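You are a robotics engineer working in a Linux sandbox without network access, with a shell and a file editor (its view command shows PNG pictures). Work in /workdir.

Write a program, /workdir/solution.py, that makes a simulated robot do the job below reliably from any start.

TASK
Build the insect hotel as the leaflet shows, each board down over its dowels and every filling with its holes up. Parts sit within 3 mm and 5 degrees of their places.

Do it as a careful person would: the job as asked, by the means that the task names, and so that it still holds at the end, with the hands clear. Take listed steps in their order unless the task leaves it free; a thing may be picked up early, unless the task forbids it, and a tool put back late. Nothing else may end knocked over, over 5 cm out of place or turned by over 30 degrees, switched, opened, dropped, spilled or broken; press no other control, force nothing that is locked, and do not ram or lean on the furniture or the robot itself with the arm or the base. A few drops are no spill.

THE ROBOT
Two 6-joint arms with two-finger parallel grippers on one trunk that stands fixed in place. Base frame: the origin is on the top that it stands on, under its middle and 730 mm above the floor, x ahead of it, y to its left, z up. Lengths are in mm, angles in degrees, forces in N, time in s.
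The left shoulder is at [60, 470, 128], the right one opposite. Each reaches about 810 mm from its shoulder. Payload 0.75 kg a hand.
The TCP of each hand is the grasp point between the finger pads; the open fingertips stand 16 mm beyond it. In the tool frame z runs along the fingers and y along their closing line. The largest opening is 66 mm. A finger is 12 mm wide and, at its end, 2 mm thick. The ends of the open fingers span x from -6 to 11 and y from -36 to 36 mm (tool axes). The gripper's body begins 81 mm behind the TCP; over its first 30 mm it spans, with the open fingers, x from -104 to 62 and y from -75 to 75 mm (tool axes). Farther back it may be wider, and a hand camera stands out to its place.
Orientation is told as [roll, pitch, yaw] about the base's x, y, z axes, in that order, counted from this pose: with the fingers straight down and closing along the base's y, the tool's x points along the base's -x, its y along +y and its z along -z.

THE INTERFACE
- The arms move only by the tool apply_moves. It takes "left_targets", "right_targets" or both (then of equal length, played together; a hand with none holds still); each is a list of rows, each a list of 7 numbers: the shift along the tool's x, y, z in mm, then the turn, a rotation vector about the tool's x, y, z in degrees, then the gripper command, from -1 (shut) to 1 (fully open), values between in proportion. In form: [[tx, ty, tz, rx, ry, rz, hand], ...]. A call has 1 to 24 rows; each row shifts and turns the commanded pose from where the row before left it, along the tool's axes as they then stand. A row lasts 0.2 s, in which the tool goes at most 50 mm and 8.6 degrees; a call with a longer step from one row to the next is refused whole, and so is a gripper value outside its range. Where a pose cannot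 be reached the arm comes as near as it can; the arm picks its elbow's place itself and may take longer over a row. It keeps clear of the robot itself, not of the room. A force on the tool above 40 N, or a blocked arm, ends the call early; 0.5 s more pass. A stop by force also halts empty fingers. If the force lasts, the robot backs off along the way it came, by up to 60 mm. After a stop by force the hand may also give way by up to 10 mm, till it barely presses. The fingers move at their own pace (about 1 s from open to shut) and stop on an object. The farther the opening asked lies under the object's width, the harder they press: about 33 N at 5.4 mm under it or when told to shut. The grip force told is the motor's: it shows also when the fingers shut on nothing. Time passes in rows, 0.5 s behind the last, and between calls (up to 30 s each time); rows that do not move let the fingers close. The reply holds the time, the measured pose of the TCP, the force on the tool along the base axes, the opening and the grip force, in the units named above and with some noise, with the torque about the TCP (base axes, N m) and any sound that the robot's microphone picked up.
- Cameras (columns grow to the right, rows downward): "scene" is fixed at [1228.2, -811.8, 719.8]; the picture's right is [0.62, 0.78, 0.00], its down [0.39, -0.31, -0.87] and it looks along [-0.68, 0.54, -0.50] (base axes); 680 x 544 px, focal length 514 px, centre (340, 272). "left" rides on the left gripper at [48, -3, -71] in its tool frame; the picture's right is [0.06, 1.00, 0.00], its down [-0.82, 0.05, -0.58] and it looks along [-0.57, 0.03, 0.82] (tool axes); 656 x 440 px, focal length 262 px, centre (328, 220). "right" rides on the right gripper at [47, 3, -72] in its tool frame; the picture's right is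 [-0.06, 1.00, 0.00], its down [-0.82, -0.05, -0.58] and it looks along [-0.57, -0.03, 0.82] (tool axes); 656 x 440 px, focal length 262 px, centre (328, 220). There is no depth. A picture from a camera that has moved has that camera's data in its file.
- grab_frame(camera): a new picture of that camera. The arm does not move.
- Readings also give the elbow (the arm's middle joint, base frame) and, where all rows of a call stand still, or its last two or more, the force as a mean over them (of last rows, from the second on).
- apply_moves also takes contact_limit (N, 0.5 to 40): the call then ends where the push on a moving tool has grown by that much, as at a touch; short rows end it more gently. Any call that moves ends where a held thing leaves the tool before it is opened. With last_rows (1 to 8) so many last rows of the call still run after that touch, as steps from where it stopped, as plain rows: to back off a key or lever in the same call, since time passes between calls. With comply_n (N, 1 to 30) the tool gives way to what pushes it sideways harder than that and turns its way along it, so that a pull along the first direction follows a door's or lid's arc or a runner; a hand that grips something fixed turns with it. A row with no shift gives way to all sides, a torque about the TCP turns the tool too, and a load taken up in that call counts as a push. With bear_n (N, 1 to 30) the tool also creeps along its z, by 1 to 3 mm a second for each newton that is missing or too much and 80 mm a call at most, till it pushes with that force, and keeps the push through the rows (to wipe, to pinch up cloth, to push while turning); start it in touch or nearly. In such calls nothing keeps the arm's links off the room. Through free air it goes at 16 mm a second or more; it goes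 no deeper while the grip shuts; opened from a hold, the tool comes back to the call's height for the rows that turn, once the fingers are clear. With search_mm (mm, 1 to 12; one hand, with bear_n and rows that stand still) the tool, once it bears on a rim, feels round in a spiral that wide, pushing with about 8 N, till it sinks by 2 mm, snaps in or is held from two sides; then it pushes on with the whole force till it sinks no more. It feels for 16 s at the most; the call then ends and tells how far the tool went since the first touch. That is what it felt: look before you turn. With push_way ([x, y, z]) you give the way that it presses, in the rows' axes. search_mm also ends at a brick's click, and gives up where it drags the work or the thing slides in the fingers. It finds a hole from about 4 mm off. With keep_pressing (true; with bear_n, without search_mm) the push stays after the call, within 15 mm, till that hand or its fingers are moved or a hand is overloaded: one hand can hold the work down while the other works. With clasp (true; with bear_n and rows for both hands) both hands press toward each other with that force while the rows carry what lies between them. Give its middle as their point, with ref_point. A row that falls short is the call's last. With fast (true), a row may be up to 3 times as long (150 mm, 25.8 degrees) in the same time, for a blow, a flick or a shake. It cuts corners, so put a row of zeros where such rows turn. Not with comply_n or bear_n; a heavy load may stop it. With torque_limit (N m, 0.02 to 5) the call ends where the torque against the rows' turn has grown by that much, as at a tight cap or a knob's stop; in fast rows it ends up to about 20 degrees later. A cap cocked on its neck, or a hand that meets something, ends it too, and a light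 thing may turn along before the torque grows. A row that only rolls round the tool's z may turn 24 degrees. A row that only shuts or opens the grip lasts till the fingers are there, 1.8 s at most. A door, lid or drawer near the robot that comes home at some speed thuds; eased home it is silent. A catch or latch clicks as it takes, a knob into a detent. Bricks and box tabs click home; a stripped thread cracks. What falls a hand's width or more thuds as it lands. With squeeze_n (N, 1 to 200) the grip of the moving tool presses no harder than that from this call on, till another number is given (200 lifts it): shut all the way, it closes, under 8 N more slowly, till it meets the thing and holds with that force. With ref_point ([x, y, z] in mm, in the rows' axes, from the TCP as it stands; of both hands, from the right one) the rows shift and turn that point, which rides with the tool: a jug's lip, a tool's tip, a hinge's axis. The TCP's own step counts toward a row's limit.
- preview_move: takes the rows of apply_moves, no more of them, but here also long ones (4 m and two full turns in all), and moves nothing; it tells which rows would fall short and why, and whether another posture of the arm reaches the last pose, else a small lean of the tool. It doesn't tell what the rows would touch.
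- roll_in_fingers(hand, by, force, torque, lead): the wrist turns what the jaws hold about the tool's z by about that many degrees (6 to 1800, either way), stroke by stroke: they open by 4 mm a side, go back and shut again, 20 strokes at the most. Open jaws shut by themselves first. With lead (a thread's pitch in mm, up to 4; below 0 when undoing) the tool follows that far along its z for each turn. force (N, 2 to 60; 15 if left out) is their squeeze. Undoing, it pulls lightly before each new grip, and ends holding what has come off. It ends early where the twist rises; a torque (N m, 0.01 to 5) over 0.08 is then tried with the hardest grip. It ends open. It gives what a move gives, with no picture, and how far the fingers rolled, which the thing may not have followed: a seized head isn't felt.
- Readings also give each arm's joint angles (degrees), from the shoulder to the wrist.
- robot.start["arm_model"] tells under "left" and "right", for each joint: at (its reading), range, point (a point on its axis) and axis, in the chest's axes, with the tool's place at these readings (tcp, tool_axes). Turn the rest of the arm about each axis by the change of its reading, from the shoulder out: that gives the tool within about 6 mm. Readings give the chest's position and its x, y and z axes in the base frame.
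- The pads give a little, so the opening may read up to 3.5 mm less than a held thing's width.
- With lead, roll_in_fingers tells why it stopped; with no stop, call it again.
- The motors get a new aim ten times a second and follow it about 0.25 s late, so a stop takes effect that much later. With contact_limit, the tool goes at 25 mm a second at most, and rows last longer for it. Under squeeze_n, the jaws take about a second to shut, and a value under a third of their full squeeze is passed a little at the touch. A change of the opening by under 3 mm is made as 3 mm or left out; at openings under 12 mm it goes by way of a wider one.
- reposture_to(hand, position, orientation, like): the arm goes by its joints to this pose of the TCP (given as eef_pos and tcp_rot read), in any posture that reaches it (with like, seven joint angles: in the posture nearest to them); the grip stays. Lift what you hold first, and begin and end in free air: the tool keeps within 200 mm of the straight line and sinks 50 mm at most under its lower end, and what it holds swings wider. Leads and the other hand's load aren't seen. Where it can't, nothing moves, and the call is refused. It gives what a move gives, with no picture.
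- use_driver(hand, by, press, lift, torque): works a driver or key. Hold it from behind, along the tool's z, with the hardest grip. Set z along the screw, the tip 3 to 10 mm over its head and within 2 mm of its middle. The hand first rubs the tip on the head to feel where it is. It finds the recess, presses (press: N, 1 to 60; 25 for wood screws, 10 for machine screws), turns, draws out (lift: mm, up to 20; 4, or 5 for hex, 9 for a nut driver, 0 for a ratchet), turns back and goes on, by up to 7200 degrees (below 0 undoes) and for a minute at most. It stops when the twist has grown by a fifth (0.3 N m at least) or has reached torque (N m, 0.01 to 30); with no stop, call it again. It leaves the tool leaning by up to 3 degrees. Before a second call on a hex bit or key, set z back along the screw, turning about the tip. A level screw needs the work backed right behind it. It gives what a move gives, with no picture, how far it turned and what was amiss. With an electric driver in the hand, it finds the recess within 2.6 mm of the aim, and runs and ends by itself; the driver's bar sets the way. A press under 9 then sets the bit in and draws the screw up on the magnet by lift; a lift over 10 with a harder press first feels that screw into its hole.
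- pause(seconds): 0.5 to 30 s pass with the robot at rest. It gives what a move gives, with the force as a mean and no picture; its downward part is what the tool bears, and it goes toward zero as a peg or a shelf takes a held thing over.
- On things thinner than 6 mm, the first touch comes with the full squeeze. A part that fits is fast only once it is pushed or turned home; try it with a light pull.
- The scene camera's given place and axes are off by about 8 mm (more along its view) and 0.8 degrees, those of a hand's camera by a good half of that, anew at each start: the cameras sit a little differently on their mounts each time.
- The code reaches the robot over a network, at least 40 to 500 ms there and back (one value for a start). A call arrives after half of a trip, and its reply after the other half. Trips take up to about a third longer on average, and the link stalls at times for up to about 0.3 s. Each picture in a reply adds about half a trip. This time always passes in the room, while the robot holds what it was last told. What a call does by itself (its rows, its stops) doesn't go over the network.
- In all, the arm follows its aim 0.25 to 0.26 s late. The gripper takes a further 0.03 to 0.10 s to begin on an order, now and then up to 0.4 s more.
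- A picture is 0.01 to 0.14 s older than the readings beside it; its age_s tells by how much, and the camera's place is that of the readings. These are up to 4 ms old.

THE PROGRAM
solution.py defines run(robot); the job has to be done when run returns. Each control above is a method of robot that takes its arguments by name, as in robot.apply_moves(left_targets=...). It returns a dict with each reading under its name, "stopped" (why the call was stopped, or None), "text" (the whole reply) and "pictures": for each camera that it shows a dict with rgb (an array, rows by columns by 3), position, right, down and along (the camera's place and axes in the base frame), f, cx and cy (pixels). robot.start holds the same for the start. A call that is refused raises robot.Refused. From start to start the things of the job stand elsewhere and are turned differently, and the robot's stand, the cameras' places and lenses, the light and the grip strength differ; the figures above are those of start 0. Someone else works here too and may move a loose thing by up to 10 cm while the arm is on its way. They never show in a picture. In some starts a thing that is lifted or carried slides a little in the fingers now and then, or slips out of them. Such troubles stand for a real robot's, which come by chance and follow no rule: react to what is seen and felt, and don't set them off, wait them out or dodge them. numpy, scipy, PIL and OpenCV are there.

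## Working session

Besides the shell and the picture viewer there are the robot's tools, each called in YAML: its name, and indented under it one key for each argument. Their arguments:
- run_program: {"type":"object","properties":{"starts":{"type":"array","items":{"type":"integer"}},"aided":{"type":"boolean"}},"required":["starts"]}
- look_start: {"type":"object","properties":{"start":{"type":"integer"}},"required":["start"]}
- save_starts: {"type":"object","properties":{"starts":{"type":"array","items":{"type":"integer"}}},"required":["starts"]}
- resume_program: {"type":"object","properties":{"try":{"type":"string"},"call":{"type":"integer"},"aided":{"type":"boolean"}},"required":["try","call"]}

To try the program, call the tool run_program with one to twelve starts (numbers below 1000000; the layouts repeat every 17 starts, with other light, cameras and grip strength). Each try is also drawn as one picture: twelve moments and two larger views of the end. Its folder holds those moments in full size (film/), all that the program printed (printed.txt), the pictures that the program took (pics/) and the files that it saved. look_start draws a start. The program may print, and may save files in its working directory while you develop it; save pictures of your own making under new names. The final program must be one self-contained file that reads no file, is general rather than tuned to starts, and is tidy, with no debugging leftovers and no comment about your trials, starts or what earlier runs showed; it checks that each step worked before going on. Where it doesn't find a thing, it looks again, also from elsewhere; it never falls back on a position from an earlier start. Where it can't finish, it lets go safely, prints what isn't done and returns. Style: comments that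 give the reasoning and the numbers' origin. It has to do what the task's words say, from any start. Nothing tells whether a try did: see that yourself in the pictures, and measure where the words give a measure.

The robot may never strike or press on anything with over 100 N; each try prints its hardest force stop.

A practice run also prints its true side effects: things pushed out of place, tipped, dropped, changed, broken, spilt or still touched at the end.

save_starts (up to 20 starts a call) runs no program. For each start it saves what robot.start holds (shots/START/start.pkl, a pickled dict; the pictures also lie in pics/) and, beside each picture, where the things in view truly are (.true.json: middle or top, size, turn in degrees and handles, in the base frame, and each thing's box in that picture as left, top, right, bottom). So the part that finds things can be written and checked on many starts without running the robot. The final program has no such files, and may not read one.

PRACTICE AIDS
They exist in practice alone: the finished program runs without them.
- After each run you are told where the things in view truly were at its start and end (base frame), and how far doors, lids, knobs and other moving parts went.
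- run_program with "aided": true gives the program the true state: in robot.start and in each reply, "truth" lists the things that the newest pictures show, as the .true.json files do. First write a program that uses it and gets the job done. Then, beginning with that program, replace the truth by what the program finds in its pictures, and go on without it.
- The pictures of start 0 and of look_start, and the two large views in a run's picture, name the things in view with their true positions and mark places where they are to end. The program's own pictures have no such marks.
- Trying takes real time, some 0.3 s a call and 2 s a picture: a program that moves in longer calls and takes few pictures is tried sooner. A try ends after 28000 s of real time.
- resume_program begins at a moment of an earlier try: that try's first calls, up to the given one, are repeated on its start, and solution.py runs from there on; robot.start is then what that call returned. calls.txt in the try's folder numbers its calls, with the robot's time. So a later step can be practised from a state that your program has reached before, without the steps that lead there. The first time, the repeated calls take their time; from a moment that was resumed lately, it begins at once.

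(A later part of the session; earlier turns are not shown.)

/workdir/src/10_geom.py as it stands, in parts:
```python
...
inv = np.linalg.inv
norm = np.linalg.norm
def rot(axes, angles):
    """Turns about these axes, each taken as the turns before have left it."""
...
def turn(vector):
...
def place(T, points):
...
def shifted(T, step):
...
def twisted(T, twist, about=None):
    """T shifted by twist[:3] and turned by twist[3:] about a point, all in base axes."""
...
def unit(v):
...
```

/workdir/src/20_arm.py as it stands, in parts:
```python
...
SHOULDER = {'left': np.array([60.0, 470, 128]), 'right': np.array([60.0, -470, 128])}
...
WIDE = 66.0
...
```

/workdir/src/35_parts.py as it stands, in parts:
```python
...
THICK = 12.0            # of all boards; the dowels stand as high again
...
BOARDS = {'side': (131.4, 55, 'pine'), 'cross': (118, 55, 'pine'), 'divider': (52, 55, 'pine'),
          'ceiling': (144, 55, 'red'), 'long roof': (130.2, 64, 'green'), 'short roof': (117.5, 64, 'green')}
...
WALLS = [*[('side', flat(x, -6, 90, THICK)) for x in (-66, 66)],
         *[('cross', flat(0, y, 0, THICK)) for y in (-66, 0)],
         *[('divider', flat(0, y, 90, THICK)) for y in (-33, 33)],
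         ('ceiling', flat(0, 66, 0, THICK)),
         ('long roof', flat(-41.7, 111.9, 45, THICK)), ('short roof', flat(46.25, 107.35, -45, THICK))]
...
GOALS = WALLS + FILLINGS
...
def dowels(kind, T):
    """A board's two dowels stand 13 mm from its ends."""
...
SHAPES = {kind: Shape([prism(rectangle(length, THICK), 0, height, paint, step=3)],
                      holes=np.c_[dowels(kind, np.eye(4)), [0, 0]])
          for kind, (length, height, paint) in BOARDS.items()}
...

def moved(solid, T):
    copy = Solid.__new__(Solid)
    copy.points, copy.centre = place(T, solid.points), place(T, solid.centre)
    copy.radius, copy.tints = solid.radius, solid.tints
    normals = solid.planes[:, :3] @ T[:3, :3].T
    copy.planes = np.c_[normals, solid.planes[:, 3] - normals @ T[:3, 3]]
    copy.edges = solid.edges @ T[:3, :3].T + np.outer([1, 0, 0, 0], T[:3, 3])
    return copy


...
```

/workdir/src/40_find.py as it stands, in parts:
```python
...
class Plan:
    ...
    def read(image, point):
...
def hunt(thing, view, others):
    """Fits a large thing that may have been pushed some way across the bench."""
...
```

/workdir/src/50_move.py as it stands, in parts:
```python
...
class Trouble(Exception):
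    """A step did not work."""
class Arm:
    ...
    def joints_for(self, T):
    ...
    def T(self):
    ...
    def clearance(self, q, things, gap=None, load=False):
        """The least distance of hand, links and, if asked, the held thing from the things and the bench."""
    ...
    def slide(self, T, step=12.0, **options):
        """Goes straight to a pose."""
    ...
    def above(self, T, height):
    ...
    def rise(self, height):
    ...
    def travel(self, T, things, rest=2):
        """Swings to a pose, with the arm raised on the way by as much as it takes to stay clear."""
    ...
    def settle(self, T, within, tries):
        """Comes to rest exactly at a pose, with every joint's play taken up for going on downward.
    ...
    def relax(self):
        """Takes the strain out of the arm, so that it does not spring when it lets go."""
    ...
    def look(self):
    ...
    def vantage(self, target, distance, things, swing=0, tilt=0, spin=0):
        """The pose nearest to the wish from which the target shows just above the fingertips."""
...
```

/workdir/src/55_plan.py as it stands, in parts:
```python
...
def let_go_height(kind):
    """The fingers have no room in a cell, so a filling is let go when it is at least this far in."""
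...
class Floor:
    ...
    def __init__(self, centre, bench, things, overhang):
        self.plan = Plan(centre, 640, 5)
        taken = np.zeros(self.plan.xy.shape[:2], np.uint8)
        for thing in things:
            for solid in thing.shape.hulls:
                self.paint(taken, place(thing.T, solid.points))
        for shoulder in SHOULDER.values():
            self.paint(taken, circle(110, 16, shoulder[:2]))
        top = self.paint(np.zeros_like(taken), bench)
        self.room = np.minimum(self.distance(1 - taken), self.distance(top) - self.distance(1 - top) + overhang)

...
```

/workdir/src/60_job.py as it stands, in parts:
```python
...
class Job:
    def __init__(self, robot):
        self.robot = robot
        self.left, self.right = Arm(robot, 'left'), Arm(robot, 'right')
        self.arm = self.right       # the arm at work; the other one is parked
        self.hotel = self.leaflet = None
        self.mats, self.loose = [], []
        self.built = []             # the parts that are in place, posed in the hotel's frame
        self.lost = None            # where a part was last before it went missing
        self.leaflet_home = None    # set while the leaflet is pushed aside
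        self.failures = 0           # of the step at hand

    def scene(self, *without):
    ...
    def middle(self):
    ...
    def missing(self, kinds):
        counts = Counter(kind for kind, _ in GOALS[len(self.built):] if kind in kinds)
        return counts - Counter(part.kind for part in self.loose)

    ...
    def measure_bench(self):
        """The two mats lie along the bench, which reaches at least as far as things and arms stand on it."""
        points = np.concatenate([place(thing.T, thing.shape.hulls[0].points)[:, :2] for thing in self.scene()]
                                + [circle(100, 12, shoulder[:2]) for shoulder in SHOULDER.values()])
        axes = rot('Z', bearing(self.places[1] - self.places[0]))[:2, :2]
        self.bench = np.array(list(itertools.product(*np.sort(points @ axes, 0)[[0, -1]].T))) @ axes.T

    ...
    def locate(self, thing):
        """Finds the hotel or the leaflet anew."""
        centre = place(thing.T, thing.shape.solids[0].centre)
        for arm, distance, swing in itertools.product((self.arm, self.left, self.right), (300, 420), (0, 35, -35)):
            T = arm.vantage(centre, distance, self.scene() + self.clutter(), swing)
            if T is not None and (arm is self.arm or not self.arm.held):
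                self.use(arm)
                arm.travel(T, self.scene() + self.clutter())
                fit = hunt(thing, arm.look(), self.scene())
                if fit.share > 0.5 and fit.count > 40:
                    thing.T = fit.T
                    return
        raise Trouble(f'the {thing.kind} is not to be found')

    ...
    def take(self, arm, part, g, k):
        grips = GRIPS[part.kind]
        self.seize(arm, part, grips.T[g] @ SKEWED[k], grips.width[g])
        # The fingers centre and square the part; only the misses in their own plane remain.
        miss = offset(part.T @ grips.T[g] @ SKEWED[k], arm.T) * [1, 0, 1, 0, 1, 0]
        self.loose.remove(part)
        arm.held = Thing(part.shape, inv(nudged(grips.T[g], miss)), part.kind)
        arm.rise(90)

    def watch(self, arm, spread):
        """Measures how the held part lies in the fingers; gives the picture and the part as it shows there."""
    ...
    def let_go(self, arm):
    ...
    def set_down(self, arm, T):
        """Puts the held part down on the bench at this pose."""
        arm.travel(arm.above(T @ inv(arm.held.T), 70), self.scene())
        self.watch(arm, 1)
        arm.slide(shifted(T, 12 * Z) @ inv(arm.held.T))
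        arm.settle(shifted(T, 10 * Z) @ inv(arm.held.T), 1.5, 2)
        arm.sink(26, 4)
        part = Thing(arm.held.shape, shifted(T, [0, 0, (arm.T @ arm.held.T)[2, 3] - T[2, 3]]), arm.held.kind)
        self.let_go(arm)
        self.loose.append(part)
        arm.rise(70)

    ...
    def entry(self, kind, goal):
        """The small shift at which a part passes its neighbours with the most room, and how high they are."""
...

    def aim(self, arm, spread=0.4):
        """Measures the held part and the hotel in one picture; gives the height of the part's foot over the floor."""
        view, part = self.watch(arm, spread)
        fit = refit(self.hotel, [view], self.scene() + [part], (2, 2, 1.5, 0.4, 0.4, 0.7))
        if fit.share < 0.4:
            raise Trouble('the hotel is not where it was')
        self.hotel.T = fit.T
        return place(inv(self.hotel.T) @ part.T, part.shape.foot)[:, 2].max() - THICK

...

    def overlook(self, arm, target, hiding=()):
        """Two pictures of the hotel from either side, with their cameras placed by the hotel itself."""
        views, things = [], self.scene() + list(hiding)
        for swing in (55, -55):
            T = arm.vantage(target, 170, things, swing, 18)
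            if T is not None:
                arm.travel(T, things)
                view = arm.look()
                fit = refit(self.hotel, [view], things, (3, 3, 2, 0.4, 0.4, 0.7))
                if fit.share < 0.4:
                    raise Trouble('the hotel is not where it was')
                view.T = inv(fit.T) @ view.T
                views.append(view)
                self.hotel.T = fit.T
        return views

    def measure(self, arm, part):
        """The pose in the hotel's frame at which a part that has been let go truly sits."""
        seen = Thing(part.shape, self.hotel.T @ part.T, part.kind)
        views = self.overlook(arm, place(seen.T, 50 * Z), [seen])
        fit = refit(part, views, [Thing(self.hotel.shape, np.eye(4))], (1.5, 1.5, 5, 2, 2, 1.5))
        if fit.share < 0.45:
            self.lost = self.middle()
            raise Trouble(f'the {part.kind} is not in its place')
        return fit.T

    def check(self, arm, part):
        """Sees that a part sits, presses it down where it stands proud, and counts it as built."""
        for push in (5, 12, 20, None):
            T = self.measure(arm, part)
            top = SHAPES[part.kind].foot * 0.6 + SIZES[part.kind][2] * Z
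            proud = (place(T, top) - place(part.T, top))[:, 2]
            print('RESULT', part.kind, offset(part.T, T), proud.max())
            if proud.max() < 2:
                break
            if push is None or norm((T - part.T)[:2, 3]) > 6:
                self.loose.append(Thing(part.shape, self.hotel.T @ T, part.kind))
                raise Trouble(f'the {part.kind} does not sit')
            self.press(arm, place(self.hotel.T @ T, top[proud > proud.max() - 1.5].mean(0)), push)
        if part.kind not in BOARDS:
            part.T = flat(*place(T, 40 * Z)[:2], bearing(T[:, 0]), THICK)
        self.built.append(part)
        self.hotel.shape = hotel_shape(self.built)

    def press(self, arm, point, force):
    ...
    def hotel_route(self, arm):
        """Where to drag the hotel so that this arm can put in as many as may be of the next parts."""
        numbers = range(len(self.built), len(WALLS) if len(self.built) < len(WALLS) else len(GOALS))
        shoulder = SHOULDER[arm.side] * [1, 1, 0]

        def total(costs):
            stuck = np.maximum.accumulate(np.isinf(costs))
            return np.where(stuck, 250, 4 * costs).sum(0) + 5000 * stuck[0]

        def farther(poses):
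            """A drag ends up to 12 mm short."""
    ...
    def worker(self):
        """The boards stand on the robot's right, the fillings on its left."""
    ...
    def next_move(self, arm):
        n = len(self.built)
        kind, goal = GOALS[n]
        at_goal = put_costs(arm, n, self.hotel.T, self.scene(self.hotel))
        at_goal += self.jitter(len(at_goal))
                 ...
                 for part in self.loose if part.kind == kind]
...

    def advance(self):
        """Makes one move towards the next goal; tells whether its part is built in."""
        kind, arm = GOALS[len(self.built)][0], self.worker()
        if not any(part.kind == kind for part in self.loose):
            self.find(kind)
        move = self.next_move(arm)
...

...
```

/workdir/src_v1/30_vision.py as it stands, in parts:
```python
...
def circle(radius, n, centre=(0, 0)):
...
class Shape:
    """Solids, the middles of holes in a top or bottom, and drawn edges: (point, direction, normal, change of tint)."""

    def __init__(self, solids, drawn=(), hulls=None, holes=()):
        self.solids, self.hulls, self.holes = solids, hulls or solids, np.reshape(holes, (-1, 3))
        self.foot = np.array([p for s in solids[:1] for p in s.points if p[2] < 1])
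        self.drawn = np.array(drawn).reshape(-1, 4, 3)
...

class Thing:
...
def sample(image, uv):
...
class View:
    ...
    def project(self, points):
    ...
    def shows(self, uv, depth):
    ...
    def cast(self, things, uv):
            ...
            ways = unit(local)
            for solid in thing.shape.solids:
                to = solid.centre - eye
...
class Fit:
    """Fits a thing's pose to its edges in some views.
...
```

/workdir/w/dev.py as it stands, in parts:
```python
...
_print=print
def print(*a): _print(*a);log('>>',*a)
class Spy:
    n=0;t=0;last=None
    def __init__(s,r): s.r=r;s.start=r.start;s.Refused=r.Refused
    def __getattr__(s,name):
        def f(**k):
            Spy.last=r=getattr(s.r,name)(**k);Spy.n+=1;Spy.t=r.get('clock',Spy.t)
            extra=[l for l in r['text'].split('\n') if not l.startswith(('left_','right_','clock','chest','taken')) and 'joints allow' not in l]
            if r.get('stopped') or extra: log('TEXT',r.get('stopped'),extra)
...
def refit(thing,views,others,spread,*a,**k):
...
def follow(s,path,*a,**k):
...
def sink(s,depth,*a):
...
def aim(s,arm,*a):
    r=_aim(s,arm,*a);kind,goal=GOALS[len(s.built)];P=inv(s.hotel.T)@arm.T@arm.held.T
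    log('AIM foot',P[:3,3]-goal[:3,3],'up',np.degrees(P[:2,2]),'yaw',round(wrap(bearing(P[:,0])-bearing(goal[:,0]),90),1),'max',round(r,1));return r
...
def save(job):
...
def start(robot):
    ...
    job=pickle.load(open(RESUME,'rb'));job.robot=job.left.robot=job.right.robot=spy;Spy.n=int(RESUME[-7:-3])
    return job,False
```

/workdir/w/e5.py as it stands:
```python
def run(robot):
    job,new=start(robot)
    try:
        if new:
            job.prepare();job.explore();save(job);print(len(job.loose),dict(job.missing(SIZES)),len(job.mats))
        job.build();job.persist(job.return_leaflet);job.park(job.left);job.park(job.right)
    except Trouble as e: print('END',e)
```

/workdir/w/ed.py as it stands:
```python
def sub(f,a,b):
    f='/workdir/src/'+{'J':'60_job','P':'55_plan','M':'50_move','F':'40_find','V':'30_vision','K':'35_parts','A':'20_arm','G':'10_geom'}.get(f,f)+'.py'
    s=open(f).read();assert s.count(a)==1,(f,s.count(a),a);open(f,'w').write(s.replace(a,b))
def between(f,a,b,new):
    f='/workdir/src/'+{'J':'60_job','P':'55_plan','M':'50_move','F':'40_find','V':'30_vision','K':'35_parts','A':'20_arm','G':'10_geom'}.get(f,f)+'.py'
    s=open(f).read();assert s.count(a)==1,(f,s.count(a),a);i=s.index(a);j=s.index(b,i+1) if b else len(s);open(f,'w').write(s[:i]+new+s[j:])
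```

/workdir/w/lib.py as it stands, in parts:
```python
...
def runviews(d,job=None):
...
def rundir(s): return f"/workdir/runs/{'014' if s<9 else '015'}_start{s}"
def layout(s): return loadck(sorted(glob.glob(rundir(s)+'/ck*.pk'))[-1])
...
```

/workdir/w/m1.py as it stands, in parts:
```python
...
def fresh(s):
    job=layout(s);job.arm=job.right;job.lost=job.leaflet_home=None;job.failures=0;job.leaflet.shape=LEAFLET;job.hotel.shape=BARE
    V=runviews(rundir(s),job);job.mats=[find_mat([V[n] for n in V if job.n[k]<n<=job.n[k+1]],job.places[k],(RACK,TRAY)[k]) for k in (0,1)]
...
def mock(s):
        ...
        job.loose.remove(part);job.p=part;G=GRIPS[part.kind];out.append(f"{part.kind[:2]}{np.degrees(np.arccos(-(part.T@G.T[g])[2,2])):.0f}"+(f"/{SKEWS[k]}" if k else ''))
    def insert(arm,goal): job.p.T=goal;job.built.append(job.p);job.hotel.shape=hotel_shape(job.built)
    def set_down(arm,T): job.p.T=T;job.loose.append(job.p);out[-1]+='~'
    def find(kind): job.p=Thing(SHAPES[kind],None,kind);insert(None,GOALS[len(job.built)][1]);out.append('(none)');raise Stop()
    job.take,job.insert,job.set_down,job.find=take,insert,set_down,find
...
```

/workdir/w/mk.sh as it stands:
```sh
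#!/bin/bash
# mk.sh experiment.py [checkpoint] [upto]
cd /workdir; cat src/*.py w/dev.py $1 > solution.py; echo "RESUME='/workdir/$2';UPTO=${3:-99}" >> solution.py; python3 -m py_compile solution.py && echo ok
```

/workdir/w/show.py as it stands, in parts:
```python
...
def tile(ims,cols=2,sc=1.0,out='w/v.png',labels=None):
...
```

```bash
cd /workdir; ls runs/021_start1/*.pk; grep "fit 0578\|fit 0586\|fit 0871" runs/021_start1/log.txt | cut -c1-150; python3 w/show.py 2 1 $(ls runs/021_start1/ov/0578_* runs/021_start1/ov/0871_* )
```

```text
runs/021_start1/ck0543.pk
runs/021_start1/ck0561.pk
runs/021_start1/shots.pk
[578 984s] fit 0578_7 block [ 0.1  0.1  0.   0.   0.  -0.2] 94 0.76
[578 984s] fit 0578_8 hotel [ 1.3  0.2  0.3  0.2 -0.2  0.2] 222 0.81
[586 997s] fit 0586_9 block [ 0.1  0.   0.   0.  -0.2 -0. ] 93 0.76
[586 997s] fit 0586_0 hotel [ 0.  -0.1  0.1 -0.1  0.1 -0. ] 228 0.83
[871 1480s] fit 0871_8 hotel [-0.1  0.7 -0.6  0.1  0.1 -0.1] 653 0.89
[871 1480s] fit 0871_9 block [ 0.4  0.2  5.6  0.7  0.6 -0.6] 147 0.87
```

View /workdir/w/v.png

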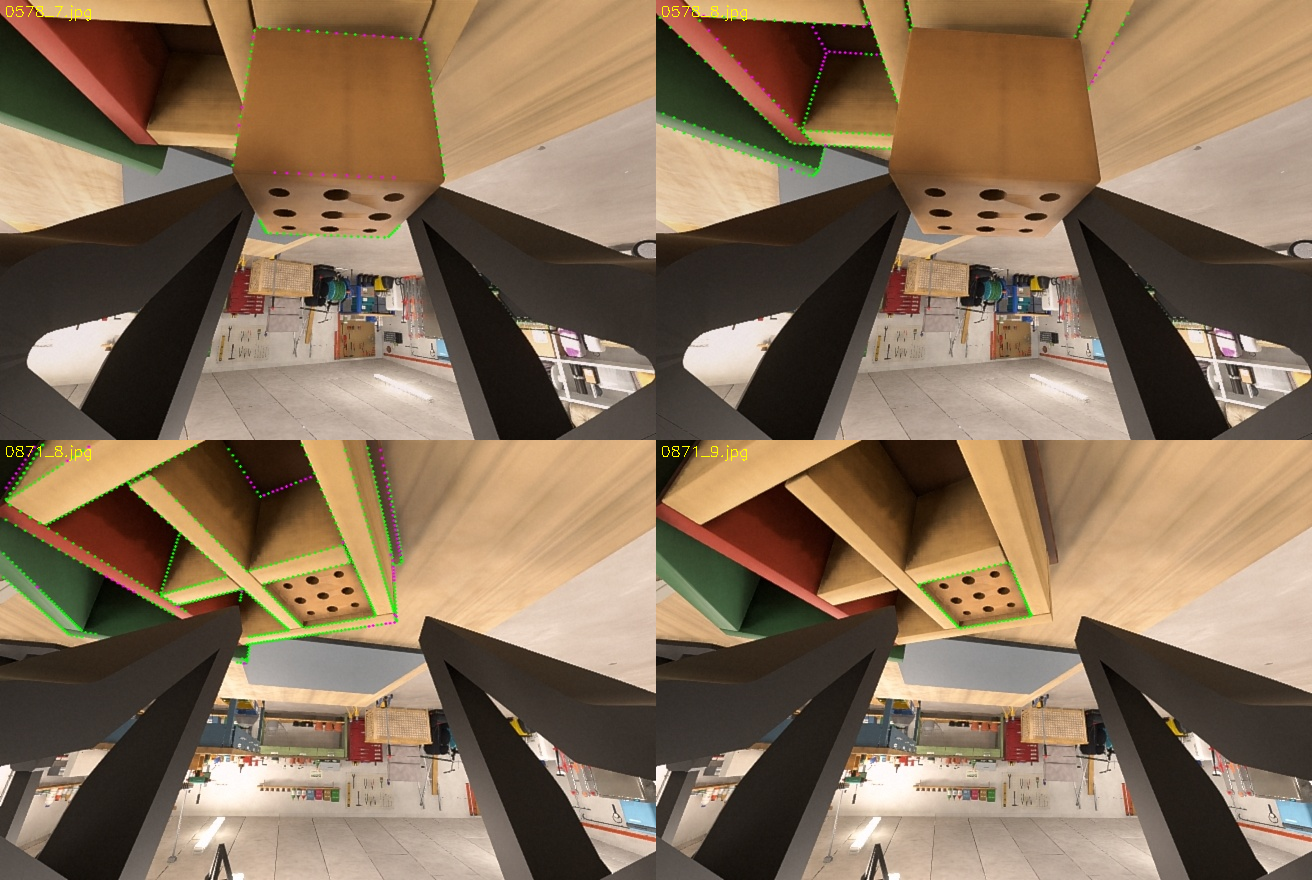

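```bash
cd /workdir && cat > w/e7.py <<'E'
def run(robot):
    job,new=start(robot);arm=job.left;n=len(job.built);kind,goal=GOALS[n]
    move=job.next_move(arm);job.take(arm,move.part,move.grip,move.skew);goal=inv(job.hotel.T)@move.T
    def at(lift,aside=0,lean=0,c=np.zeros(3)):
        P=twisted(goal,np.r_[lift*Z+aside,lean*np.cross(Z,c)],goal[:3,3]+c*26.5)
        return job.hotel.T@P@inv(arm.held.T)
    arm.travel(arm.above(at(64),22),job.scene());job.aim(arm,1);save(job)
    out=unit(job.hotel.T[:3,:3].T@((arm.T[:3,3]-SHOULDER['left'])*[1,1,0]));print('outward',out)
    far=np.sign(out)*[1,1,0]
    for c,lean,F,wig in [(far,3.5,1,1.5),(-far,3.5,1,1.5),(far*[1,-1,0],3.5,1,1.5),(far*[-1,1,0],3.5,1,1.5),(far,5,1,1.5),(-far,5,1,1.5),(far,3.5,1,0),(-far,3.5,1,0),(far,3.5,.5,1.5),(-far,3.5,.5,1.5),(far,5,2,1.5),(-far,5,2,1.5)]:
        try:
            arm.slide(at(61,-2.5*c,lean,c));job.aim(arm)
            arm.settle(at(57,-2.5*c,lean,c),0.8,2)
            arm.sink(5);job.aim(arm)
            push=job.hotel.T[:3,:3]@c*F
            J=lambda *a:arm.joints_for(at(*a))
            arm.follow([J(52,-1*c,lean,c),J(52,1*c,lean,c)],rest=2,tie=0,push=push);job.aim(arm)
            path=[J(52-10*k,c,lean*(1-k),c)+wig*np.eye(6)[5]*w for k,w in zip(np.linspace(0.1,1,10),(0,1,1,-1,-1,1,1,-1,-1,0))]
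            arm.follow(path,rest=2,tie=0,push=push)
            h=job.aim(arm);print(c,lean,F,wig,'->',round(h,1))
            arm.relax();arm.slide(at(62),6)
        except Trouble as e: print(e);break
E
w/mk.sh w/e7.py runs/021_start1/ck0561.pk
```

```text
ok
```

resume_program:
  try: "021_start1"
  call: 561

```text
start 1: the program ran to its end; ended at 1040 s after 61 calls; force stops 0; side effects: ih block a is still touched; picture: runs/022_start1/film.png
truly, at the start (base frame, mm): hotel back board middle [515.0, -78.0, 12.0], turned 85.0 degrees; hotel side board middle [573.0, -426.0, 37.0], turned 88.0 degrees; hotel side board middle [405.0, -420.0, 37.0], turned 88.0 degrees; hotel cross board middle [489.0, -423.0, 37.0], turned 88.0 degrees; hotel cross board middle [657.0, -429.0, 37.0], turned 88.0 degrees; hotel divider middle [596.0, -294.0, 37.0], turned 88.0 degrees; hotel divider middle [486.0, -290.0, 37.0], turned 88.0 degrees; hotel ceiling board middle [531.0, -424.0, 37.0], turned 88.0 degrees; long roof board middle [447.0, -421.0, 41.0], turned 88.0 degrees; short roof board middle [615.0, -427.0, 41.0], turned 88.0 degrees; drilled nest block middle [538.0, 75.0, 31.0], turned 101.0 degrees; drilled nest block middle [542.0, 331.0, 34.0], turned 97.0 degrees; clay nest brick middle [646.0, 347.0, 34.0], turned -156.0 degrees; clay nest brick middle [623.0, 264.0, 34.0], turned 150.0 degrees; reed bundle middle [352.0, 261.0, 13.0], turned -83.0 degrees; reed bundle middle [546.0, 160.0, 34.0], turned -97.0 degrees
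truly, at the end (base frame, mm): hotel back board middle [407.0, -75.0, 12.0], turned 123.0 degrees; hotel side board middle [414.0, 9.0, 40.0], turned 33.0 degrees; hotel side board middle [486.0, -103.0, 40.0], turned 33.0 degrees; hotel cross board middle [500.0, -15.0, 40.0], turned 123.0 degrees; hotel cross board middle [445.0, -50.0, 40.0], turned 123.0 degrees; hotel divider middle [417.0, -69.0, 40.0], turned 33.0 degrees; hotel divider middle [472.0, -33.0, 40.0], turned 33.0 degrees; hotel ceiling board middle [389.0, -86.0, 40.0], turned 123.0 degrees; long roof board middle [373.0, -146.0, 44.0], turned -12.0 degrees; short roof board middle [329.0, -70.0, 44.0], turned 78.0 degrees; drilled nest block middle [488.0, -60.0, 102.0], turned 123.0 degrees; drilled nest block middle [542.0, 331.0, 34.0], turned 97.0 degrees; clay nest brick middle [646.0, 347.0, 34.0], turned -156.0 degrees; clay nest brick middle [623.0, 264.0, 34.0], turned 150.0 degrees; reed bundle middle [352.0, 261.0, 13.0], turned -83.0 degrees; reed bundle middle [546.0, 160.0, 34.0], turned -97.0 degrees
outward [-1.  -0.1 -0. ]
[-1. -1. -0.] 3.5 1 1.5 -> 56.4
[1. 1. 0.] 3.5 1 1.5 -> 42.8
[-1.  1. -0.] 3.5 1 1.5 -> 56.3
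[ 1. -1. -0.] 3.5 1 1.5 -> 46.3
the left arm does not reach
```

```bash
cd /workdir && grep "AIM\|>>\|TEXT\|CHECK" runs/022_start1/log.txt | cut -c1-150 | head -70
cat > w/t10.py <<'E'
exec(open('/workdir/w/lib.py').read())
ims=[]
for s in (1,3,7,12):
    job=layout(s);V=runviews(rundir(s),job)
    for kind in ('block','brick','log','reeds'):
        best=None
        for t in job.loose:
            if t.kind==kind and t.T[2,2]>.9:
                for v in V.values():
                    c=place(t.T,50*Z);uv,d=v.project(c[None]);w=unit(v.T[:3,3]-c)@t.T[:3,2]
                    if v.shows(uv,d)[0] and (best is None or w/d[0]>best[0]): best=(w/d[0],t,v)
        _,t,v=best;T=Fit(Thing(SHAPES[kind],t.T),[v],[],(3,3,.1,.1,.1,2)).T
        g=np.arange(-32,32,.25);P=np.dstack([*np.meshgrid(g,g),np.full((256,256),50)])
        ims.append(np.clip(sample(v.rgb,v.project(place(T,P))[0]),0,255).astype('u1'))
show.tile(ims,4,1)
E
python3 w/t10.py
```

```text
[574 975s] AIM foot [-2.9 -2.1 87.5] up [0.8 1.1] yaw 0.6 max 88.4
[574 975s] CHECKPOINT 574
[574 975s] >> outward [-1.  -0.1 -0. ]
[576 977s] AIM foot [ 5.9  2.4 63. ] up [-3.7 -3.8] yaw -0.9 max 66.4
[580 983s] AIM foot [ 1.9  1.3 53.9] up [-3.4 -3.5] yaw -0.1 max 57.1
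[582 985s] AIM foot [  2.7 -15.5  58.4] up [-3.3 -2.6] yaw 1.6 max 61.1
[584 988s] AIM foot [ -5.4 -13.8  55.1] up [1.4 1.3] yaw 0.7 max 56.4
[584 988s] >> [-1. -1. -0.] 3.5 1 1.5 -> 56.4
[588 993s] AIM foot [-3.5 -4.4 60.7] up [3.8 4.1] yaw 0.1 max 64.3
[592 999s] AIM foot [-3.4 -1.3 56.8] up [3.6 3.2] yaw -0.2 max 59.9
[594 1001s] AIM foot [-0.4  0.8 54.3] up [3.2 3.5] yaw -2.0 max 57.4
[596 1005s] AIM foot [-3.   3.3 42.3] up [ 0.4 -0.5] yaw -0.7 max 42.8
[596 1005s] >> [1. 1. 0.] 3.5 1 1.5 -> 42.8
[600 1010s] AIM foot [ 6.6 -1.7 66.7] up [-3.9  3.6] yaw 1.3 max 70.2
[604 1016s] AIM foot [ 0.3 -3.5 54.3] up [-3.3  3.6] yaw 0.1 max 57.5
[606 1018s] AIM foot [-3.7 15.9 57.8] up [-3.1  2.6] yaw -0.9 max 60.4
[608 1022s] AIM foot [-6.9 15.5 55.7] up [-0.1 -1.3] yaw -1.2 max 56.3
[608 1022s] >> [-1.  1. -0.] 3.5 1 1.5 -> 56.3
[612 1026s] AIM foot [-3.7  2.7 64.1] up [ 5.9 -2.9] yaw 0.2 max 68.2
[616 1032s] AIM foot [-3.5  1.6 56.5] up [ 3.9 -3.1] yaw 0.1 max 59.7
[618 1034s] AIM foot [ 1.6 -5.7 53.3] up [ 3.2 -3.7] yaw 0.3 max 56.4
[620 1038s] AIM foot [ 0.7 -5.1 46. ] up [-0.1  0.5] yaw -0.2 max 46.3
[620 1038s] >> [ 1. -1. -0.] 3.5 1 1.5 -> 46.3
[622 1040s] >> the left arm does not reach
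```

View /workdir/w/v.png

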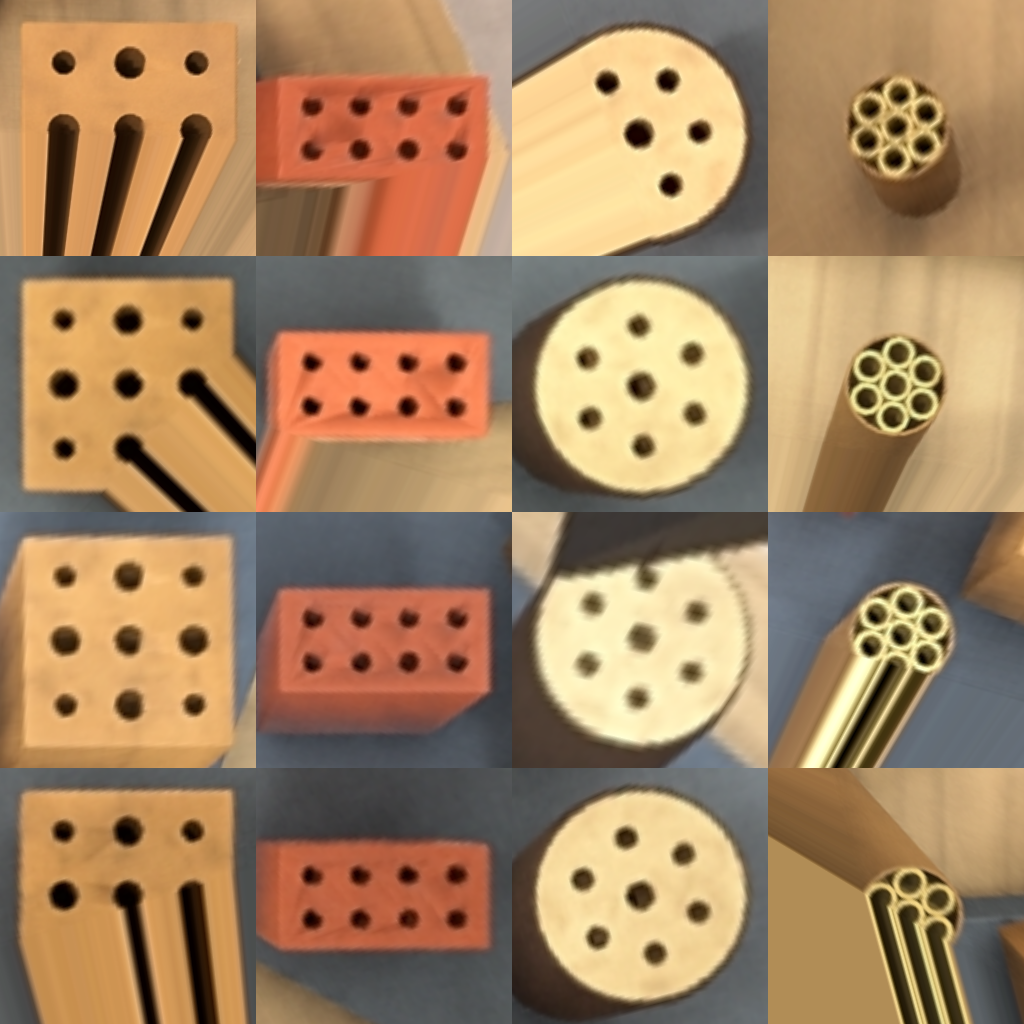

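```bash
cd /workdir && sed -n '/^\[588/,/^\[598/p;/^\[616/,/^\[620/p' runs/022_start1/log.txt | cut -c1-190; python3 w/show.py 2 1 $(ls runs/022_start1/ov/0594_* runs/022_start1/ov/0596_* )
```

```text
[588 993s] fit 0588_3 block [-0.1 -0.1 -0.1 -0.1  0.1 -0.1] 103 0.68
[588 993s] fit 0588_4 hotel [ 0.8 -0.3  0.4 -0.  -0.2 -0. ] 216 0.81
[588 993s] AIM foot [-3.5 -4.4 60.7] up [3.8 4.1] yaw 0.1 max 64.3
[589 996s] l settle 4 [480. -55. 128.] err [-2.1 -0.3  0.  -0.5  0.4 -0.4] dq [   7  -44   88 -103  -58   70] F [ 1.3 -1.3  1.5] op 51.7 
[590 998s] l settle 4 [481. -55. 128.] err [-1.   0.1  0.5 -0.2  0.1 -0.1] dq [  2 -31  54 -35 -33  25] F [ 2.4 -1.2  1.8] op 51.7 
[591 999s] l sink 5 True [-0.  -1.3 -4.2 -0.   0.  -0.1] F [ 1.2 -1.7  3.2]
[592 999s] fit 0592_5 block [ 0.1  0.   0.   0.1 -0.1  0. ] 103 0.73
[592 999s] fit 0592_6 hotel [ 0.1 -0.1  0.1 -0.1  0.1 -0. ] 233 0.79
[592 999s] AIM foot [-3.4 -1.3 56.8] up [3.6 3.2] yaw -0.2 max 59.9
[593 1001s] l run 2 [474. -56. 122.] err [-3.4 -2.4 -1.3  0.6  0.1 -0.2] dq [-47  32 -55  58  71 -42] F [ 10.2 -10.7  -1.2] op 51.7 
[594 1001s] fit 0594_7 block [-0.4 -0.1  0.  -0.1  0.3  0. ] 84 0.7
[594 1001s] fit 0594_8 hotel [-0.2  4.2 -0.7 -0.2  0.3  1.7] 242 0.56
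[594 1001s] AIM foot [-0.4  0.8 54.3] up [3.2 3.5] yaw -2.0 max 57.4
[595 1005s] l run 10 [476. -57. 112.] err [-2.  -1.3  2.6  0.1  0.5 -0.3] dq [  -6   24 -108  -47  124   22] F [-6.  10.7 -1.7] op 51.7 
[596 1005s] fit 0596_9 block [-0.   0.1 -0.   0.1  0.  -0.1] 78 0.73
[596 1005s] fit 0596_0 hotel [ 4.6  0.5  2.5  0.  -0.7  0.4] 252 0.46
[596 1005s] AIM foot [-3.   3.3 42.3] up [ 0.4 -0.5] yaw -0.7 max 42.8
[596 1005s] >> [1. 1. 0.] 3.5 1 1.5 -> 42.8
[598 1008s] l slide 3 [479. -52. 134.] err [ 1.9  1.3  1.7  0.4 -0.2  0.4] dq [  2  23 -81  71  72 -50] F [ 0.5  0.6 -4.5] op 51.7 
[616 1032s] fit 0616_1 block [-0.1  0.  -0.   0.   0.1 -0.1] 103 0.68
[616 1032s] fit 0616_2 hotel [-0.4  0.5 -0.6  0.1  0.1 -0.1] 214 0.81
[616 1032s] AIM foot [-3.5  1.6 56.5] up [ 3.9 -3.1] yaw 0.1 max 59.7
[617 1034s] l run 2 [486. -45. 121.] err [ 4.   4.6 -1.   0.4  0.3  0.5] dq [ 49   9 -16  20  52 -21] F [  6.3 -11.4  -1.3] op 51.7 
[618 1034s] fit 0618_3 block [-0.  0.  0.  0.  0.  0.] 83 0.67
[618 1034s] fit 0618_4 hotel [ 0.9 -2.1  0.8 -0.1 -0.1  0.5] 232 0.81
[618 1034s] AIM foot [ 1.6 -5.7 53.3] up [ 3.2 -3.7] yaw 0.3 max 56.4
[619 1038s] l run 10 [488. -48. 114.] err [ 6.2  5.1  3.9  0.6 -0.2  0.6] dq [  54   23 -131   67  134  -20] F [-7.4  7.7 -2.4] op 51.7 
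[620 1038s] fit 0620_5 block [-0.   0.   0.   0.   0.  -0.1] 79 0.7
```

View /workdir/w/v.png

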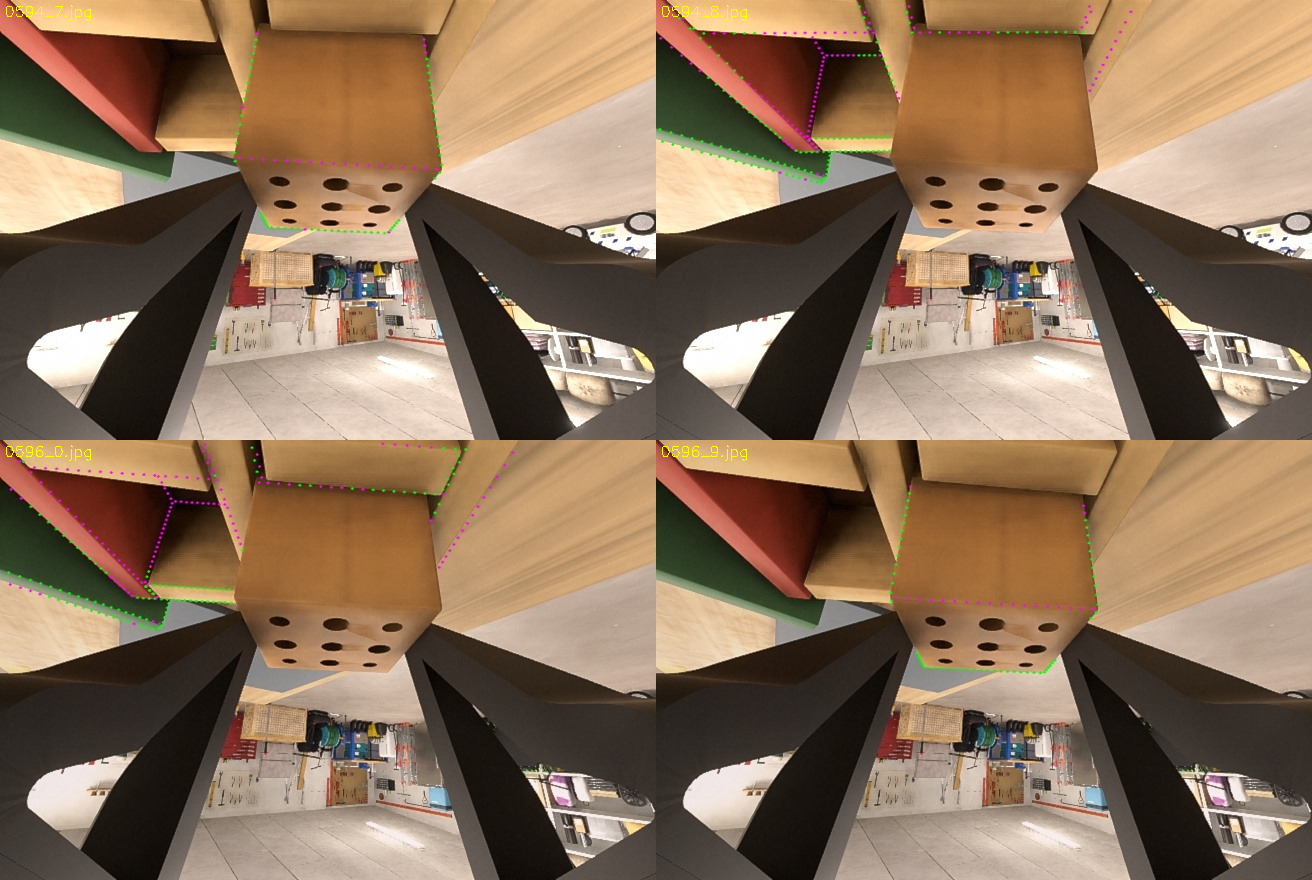

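```bash
cd /workdir
python3 - <<'E'
exec(open('w/ed.py').read())
sub('V','''    """Solids, the middles of holes in a top or bottom, and drawn edges: (point, direction, normal, change of tint)."""

    def __init__(self, solids, drawn=(), hulls=None, holes=()):
        self.solids, self.hulls, self.holes = solids, hulls or solids, np.reshape(holes, (-1, 3))
''','''    """Solids, the middles of holes in a top or bottom, and drawn edges: (point, direction, normal, change of tint)."""

    def __init__(self, solids, drawn=(), holes=()):
        self.solids, self.holes = solids, np.reshape(holes, (-1, 3))
''')
sub('V',"for solid in thing.shape.hulls:","for solid in thing.shape.solids:")
sub('P',"for solid in thing.shape.hulls:","for solid in thing.shape.solids:")
sub('J',"thing.shape.hulls[0]","thing.shape.solids[0]")
sub('K','''

def moved(solid, T):''','''

def drilled(kind, radii):
    """A filling with the rims of its holes, which show from near by."""
    shape = SHAPES[kind]
    return Shape(shape.solids, [(hole + radius * np.r_[way, 0], np.cross(Z, np.r_[way, 0]), Z, (0.05, 0.1, -0.4))
                                for hole, radius in zip(shape.holes, radii) for way in circle(1, 8)], shape.holes)


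CLOSE_UP = dict(SHAPES, block=drilled('block', [3, 4, 3, 4, 4, 4, 3, 4, 3]), brick=drilled('brick', [2.7] * 8),
                log=drilled('log', [3.7]))
# In its cell the outline of a block or brick is not to be told from the rims of the walls, but its holes are.
BUILT_IN = dict(CLOSE_UP, **{kind: Shape([], CLOSE_UP[kind].drawn) for kind in ('block', 'brick')})


def moved(solid, T):''')
sub('J',"self.built = []             # the parts that are in place, posed in the hotel's frame\n","self.built = []             # the parts that are in place, posed in the hotel's frame\n        self.todo = list(range(len(GOALS)))\n")
sub('J',"Counter(kind for kind, _ in GOALS[len(self.built):] if kind in kinds)","Counter(GOALS[n][0] for n in self.todo if GOALS[n][0] in kinds)")
sub('J',"arm.held = Thing(part.shape, inv(nudged","arm.held = Thing(CLOSE_UP[part.kind], inv(nudged")
sub('J',"part = Thing(arm.held.shape, shifted(T, [0, 0,","part = Thing(SHAPES[arm.held.kind], shifted(T, [0, 0,")
between('J',"    def aim(self, arm, spread=0.4):","    def overlook(",'''    def track(self, view, hiding):
        """Places the hotel by a picture in which these things may hide some of it."""
        things = self.scene() + hiding
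        fit = refit(self.hotel, [view], things, (2, 2, 1.5, 0.4, 0.4, 0.7))
        if fit.share < 0.6:
            fit = max(fit, hunt(self.hotel, view, things), key=lambda f: f.share * min(f.count, fit.count))
        if fit.share < 0.45:
            raise Trouble('the hotel is not where it was')
        self.hotel.T = fit.T

    def aim(self, arm, spread=0.4):
        """Measures the held part and the hotel in one picture; gives the height of the part's foot over the floor."""
        view, part = self.watch(arm, spread)
        self.track(view, [part])
        return place(inv(self.hotel.T) @ part.T, part.shape.foot)[:, 2].max() - THICK

    def holding(self, arm, T, shift=0):
        """The tool pose that brings the held part to this pose in the hotel's frame."""
        return self.hotel.T @ shifted(T, shift * np.ones(3)) @ inv(arm.held.T)

    def peck(self, arm, T, top, bottom):
        """Lowers the held part upright. The arm scatters by about as much as the fit allows, so it may take some tries."""
        for attempt in range(12):
            feel = rot('Z', 137.5 * attempt) @ X * 0.12 * max(attempt - 2, 0)
            arm.slide(self.holding(arm, T, (top + 2) * Z))
            self.aim(arm)
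            arm.settle(self.holding(arm, T, top * Z + feel), 0.4, 4)
            if arm.sink(top - bottom) and self.aim(arm) < bottom + 6:
                return
        raise Trouble(f'the {arm.held.kind} does not go in')

    def lean_in(self, arm, goal):
        """Starts a filling in its cell, where it has half a millimetre to spare.

        It dips in with one corner, is drawn against the two walls there and rights itself as it goes down.
        That works best towards the robot, so that place is kept free till the last.
        """
        kind, cell = arm.held.kind, 33 * np.sign(goal[:3, 3]) * [1, 1, 0]
        shoulder = place(inv(self.hotel.T), SHOULDER[arm.side])
        free = [GOALS[n][1][:3, 3] for n in self.todo if GOALS[n][0] == kind and norm(GOALS[n][1][:3, 3] - cell) < 27]
        spot = min(free, key=lambda spot: norm(spot - shoulder))
        corner = np.sign(spot - cell + 0.001 * (shoulder - cell)) * [1, 1, 0]
        start = shifted(goal, spot - goal[:3, 3] + 0.5 * corner)

        def at(lift, gap, lean, twist=0):
            T = twisted(start, np.r_[lift * Z - gap * corner, lean * np.cross(Z, corner)], cell + 27 * corner + THICK * Z)
            return self.holding(arm, twisted(T, np.r_[0, 0, 0, 0, 0, twist]))

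        for twist in (0, 0, 0.7, -0.7, 0, 1.2, -1.2, 0):
            arm.slide(at(61, 2.5, 3.5, twist))
            self.aim(arm)
            arm.settle(at(57, 2.5, 3.5, twist), 0.8, 3)
            arm.sink(5)
            path = [arm.joints_for(at(52, gap, 3.5, twist)) for gap in (1, -1, -1)]
            # A little wriggling of the wrist finds the right turn. The hotel slides at some 1.5 N.
            path += [arm.joints_for(at(52 - 1.2 * k, -0.7, 3.5 - 0.35 * k, twist)) + 1.5 * wriggle * np.eye(6)[5]
                     for k, wriggle in enumerate((0, 1, 1, -1, -1, 1, 1, -1, -1, 0), 1)]
            arm.follow(path, rest=2, tie=0, push=self.hotel.T[:3, :3] @ corner * 0.3)
            if self.aim(arm) < 47:
                return
            arm.relax()
        raise Trouble(f'the {kind} does not go in')

    def insert(self, arm, goal):
        """Lowers the held part past its neighbours' rims, and a board then over its dowels."""
        kind = arm.held.kind
        arm.travel(arm.above(self.holding(arm, goal, 64 * Z), 22), self.scene())
        self.aim(arm, 1)
        if kind in BOARDS or kind == 'log':
            aside, rim = self.entry(kind, goal)
            if rim:
                self.peck(arm, shifted(goal, aside), rim + 3, 42)
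            if kind in BOARDS:
                self.peck(arm, goal, THICK + 3, 3)
        else:
            self.lean_in(arm, goal)
        lift = let_go_height(kind)
        while lift and arm.clearance(arm.joints_for(self.holding(arm, goal, (lift - 2) * Z)), [self.hotel], arm.opening + 10) > 0.5:
            lift -= 2
        # Bricks and reeds are pushed against their walls, to leave room for the next.
        corner = np.sign(goal[:3, 3] - 33 * np.sign(goal[:3, 3])) * [1, 1, 0] * (kind in ('brick', 'reeds'))
        if corner.any():
            arm.slide(self.holding(arm, goal, (lift + 6) * Z), 6, tie=0)
        arm.slide(self.holding(arm, goal, (lift - 1.5) * Z + 1.2 * corner), 6, tie=0, rest=2,
                  push=self.hotel.T[:3, :3] @ corner * 0.2)
        self.let_go(arm)
        arm.rise(55)
        arm.gap = WIDE
        self.check(arm, Thing(SHAPES[kind], goal, kind))

''')
between('J',"    def overlook(","    def check(",'''    def measure(self, arm, part):
        """The pose in the hotel's frame at which a part sits. Its height is told by a look from either side."""
        views = []
        for swing in (55, -55):
            seen = Thing(part.shape, self.hotel.T @ part.T)
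            T = arm.vantage(place(seen.T, 50 * Z), 170, self.scene() + [seen], swing, 18)
            if T is not None:
                arm.travel(T, self.scene() + [seen])
                views.append(arm.look())
                self.track(views[-1], [seen])
                views[-1].T = inv(self.hotel.T) @ views[-1].T
        fit = refit(Thing(BUILT_IN[part.kind], part.T, part.kind), views, [Thing(self.hotel.shape, np.eye(4))], (1.5, 1.5, 5, 2, 2, 1.5))
        if fit.share < 0.45:
            self.lost = self.middle()
            raise Trouble(f'the {part.kind} is not in its place')
        return fit.T

''')
sub('J',"numbers = range(len(self.built), len(WALLS) if len(self.built) < len(WALLS) else len(GOALS))","numbers = [n for n in self.todo if (n < len(WALLS)) == (self.todo[0] < len(WALLS))]")
sub('J','''        n = len(self.built)
        kind, goal = GOALS[n]
''','''        n = self.todo[0]
        kind, goal = GOALS[n]
''')
sub('J','''        kind, arm = GOALS[len(self.built)][0], self.worker()
''','''        kind, arm = GOALS[self.todo[0]][0], self.worker()
        if kind not in BOARDS:
            # Of like fillings the farthest comes first.
            like = [n for n in self.todo if GOALS[n][0] == kind]
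            self.todo[:len(like)] = sorted(like, key=lambda n: -norm((self.hotel.T @ GOALS[n][1])[:3, 3] - SHOULDER[arm.side]))
''')
sub('J','''        self.built.append(part)
''','''        self.built.append(part)
        self.todo.pop(0)
''')
s=open('w/dev.py').read()
s=s.replace("kind,goal=GOALS[len(s.built)]","kind,goal=GOALS[s.todo[0]]").replace("    return job,False","    if not hasattr(job,'todo'): job.todo=list(range(len(job.built),18))\n    return job,False")
s=s.replace("def print(*a): _print(*a);log('>>',*a)","""NT=[0]
def print(*a):
    log('>>',*a)
    if a[0]!='RESULT' or VERBOSE: _print(*a)
    NT[0]+=a[0]=='TROUBLE'
    if NT[0]>=MAXT: NT[0]=-99;raise Halt()
class Halt(Exception): pass
VERBOSE=True""")
open('w/dev.py','w').write(s)
s=open('w/e5.py').read().replace("except Trouble as e","except (Trouble,Halt) as e");open('w/e5.py','w').write(s)
s=open('w/mk.sh').read().replace("UPTO=${3:-99}","UPTO=${3:-99};MAXT=${4:-2}");open('w/mk.sh','w').write(s)
s=open('w/m1.py').read().replace("job.built.append(job.p);","job.built.append(job.p);job.todo.pop(0);").replace("job.failures=0;","job.failures=0;job.todo=list(range(18));").replace("GOALS[len(job.built)][1]","GOALS[job.todo[0]][1]");open('w/m1.py','w').write(s)
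E
w/mk.sh w/e5.py runs/021_start1/ck0561.pk 18 1
```

```text
ok
```

resume_program:
  try: "021_start1"
  call: 561

```text
start 1: the program ran to its end; ended at 1196 s after 138 calls; force stops 0; side effects: ih reeds is still touched; picture: runs/023_start1/film.png
truly, at the start (base frame, mm): hotel back board middle [515.0, -78.0, 12.0], turned 85.0 degrees; hotel side board middle [573.0, -426.0, 37.0], turned 88.0 degrees; hotel side board middle [405.0, -420.0, 37.0], turned 88.0 degrees; hotel cross board middle [489.0, -423.0, 37.0], turned 88.0 degrees; hotel cross board middle [657.0, -429.0, 37.0], turned 88.0 degrees; hotel divider middle [596.0, -294.0, 37.0], turned 88.0 degrees; hotel divider middle [486.0, -290.0, 37.0], turned 88.0 degrees; hotel ceiling board middle [531.0, -424.0, 37.0], turned 88.0 degrees; long roof board middle [447.0, -421.0, 41.0], turned 88.0 degrees; short roof board middle [615.0, -427.0, 41.0], turned 88.0 degrees; drilled nest block middle [538.0, 75.0, 31.0], turned 101.0 degrees; drilled nest block middle [542.0, 331.0, 34.0], turned 97.0 degrees; clay nest brick middle [646.0, 347.0, 34.0], turned -156.0 degrees; clay nest brick middle [623.0, 264.0, 34.0], turned 150.0 degrees; reed bundle middle [352.0, 261.0, 13.0], turned -83.0 degrees; reed bundle middle [546.0, 160.0, 34.0], turned -97.0 degrees
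truly, at the end (base frame, mm): hotel back board middle [404.0, -76.0, 12.0], turned 121.0 degrees; hotel side board middle [415.0, 7.0, 40.0], turned 30.0 degrees; hotel side board middle [482.0, -106.0, 40.0], turned 31.0 degrees; hotel cross board middle [500.0, -19.0, 40.0], turned 121.0 degrees; hotel cross board middle [443.0, -52.0, 40.0], turned 121.0 degrees; hotel divider middle [414.0, -70.0, 40.0], turned 30.0 degrees; hotel divider middle [472.0, -35.0, 40.0], turned 31.0 degrees; hotel ceiling board middle [386.0, -87.0, 40.0], turned 121.0 degrees; long roof board middle [369.0, -145.0, 44.0], turned -14.0 degrees; short roof board middle [327.0, -68.0, 44.0], turned 76.0 degrees; drilled nest block middle [489.0, -64.0, 37.0], turned 121.0 degrees; drilled nest block middle [398.0, -40.0, 37.0], turned 30.0 degrees; clay nest brick middle [419.0, -104.0, 37.0], turned 121.0 degrees; clay nest brick middle [444.0, -92.0, 37.0], turned 120.0 degrees; reed bundle middle [352.0, 261.0, 13.0], turned -83.0 degrees; reed bundle middle [436.0, -3.0, 100.0], turned -112.0 degrees
RESULT block [ 0.9 -0.1 -0.1 -0.1 -1.6 -0.1] 0.37817277647508973
RESULT block [-1.3  1.1  0.   0.7  1.6 -0.3] 0.6330159401036113
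RESULT brick [ 0.3 -0.2 -0.1 -0.1 -0.9 -0.6] 0.18254621993550302
RESULT brick [-1.  -0.2 -0.1  0.2  0.7 -0.2] 0.09967453645869995
TROUBLE 13 the reeds does not show in the fingers as it should
END
```

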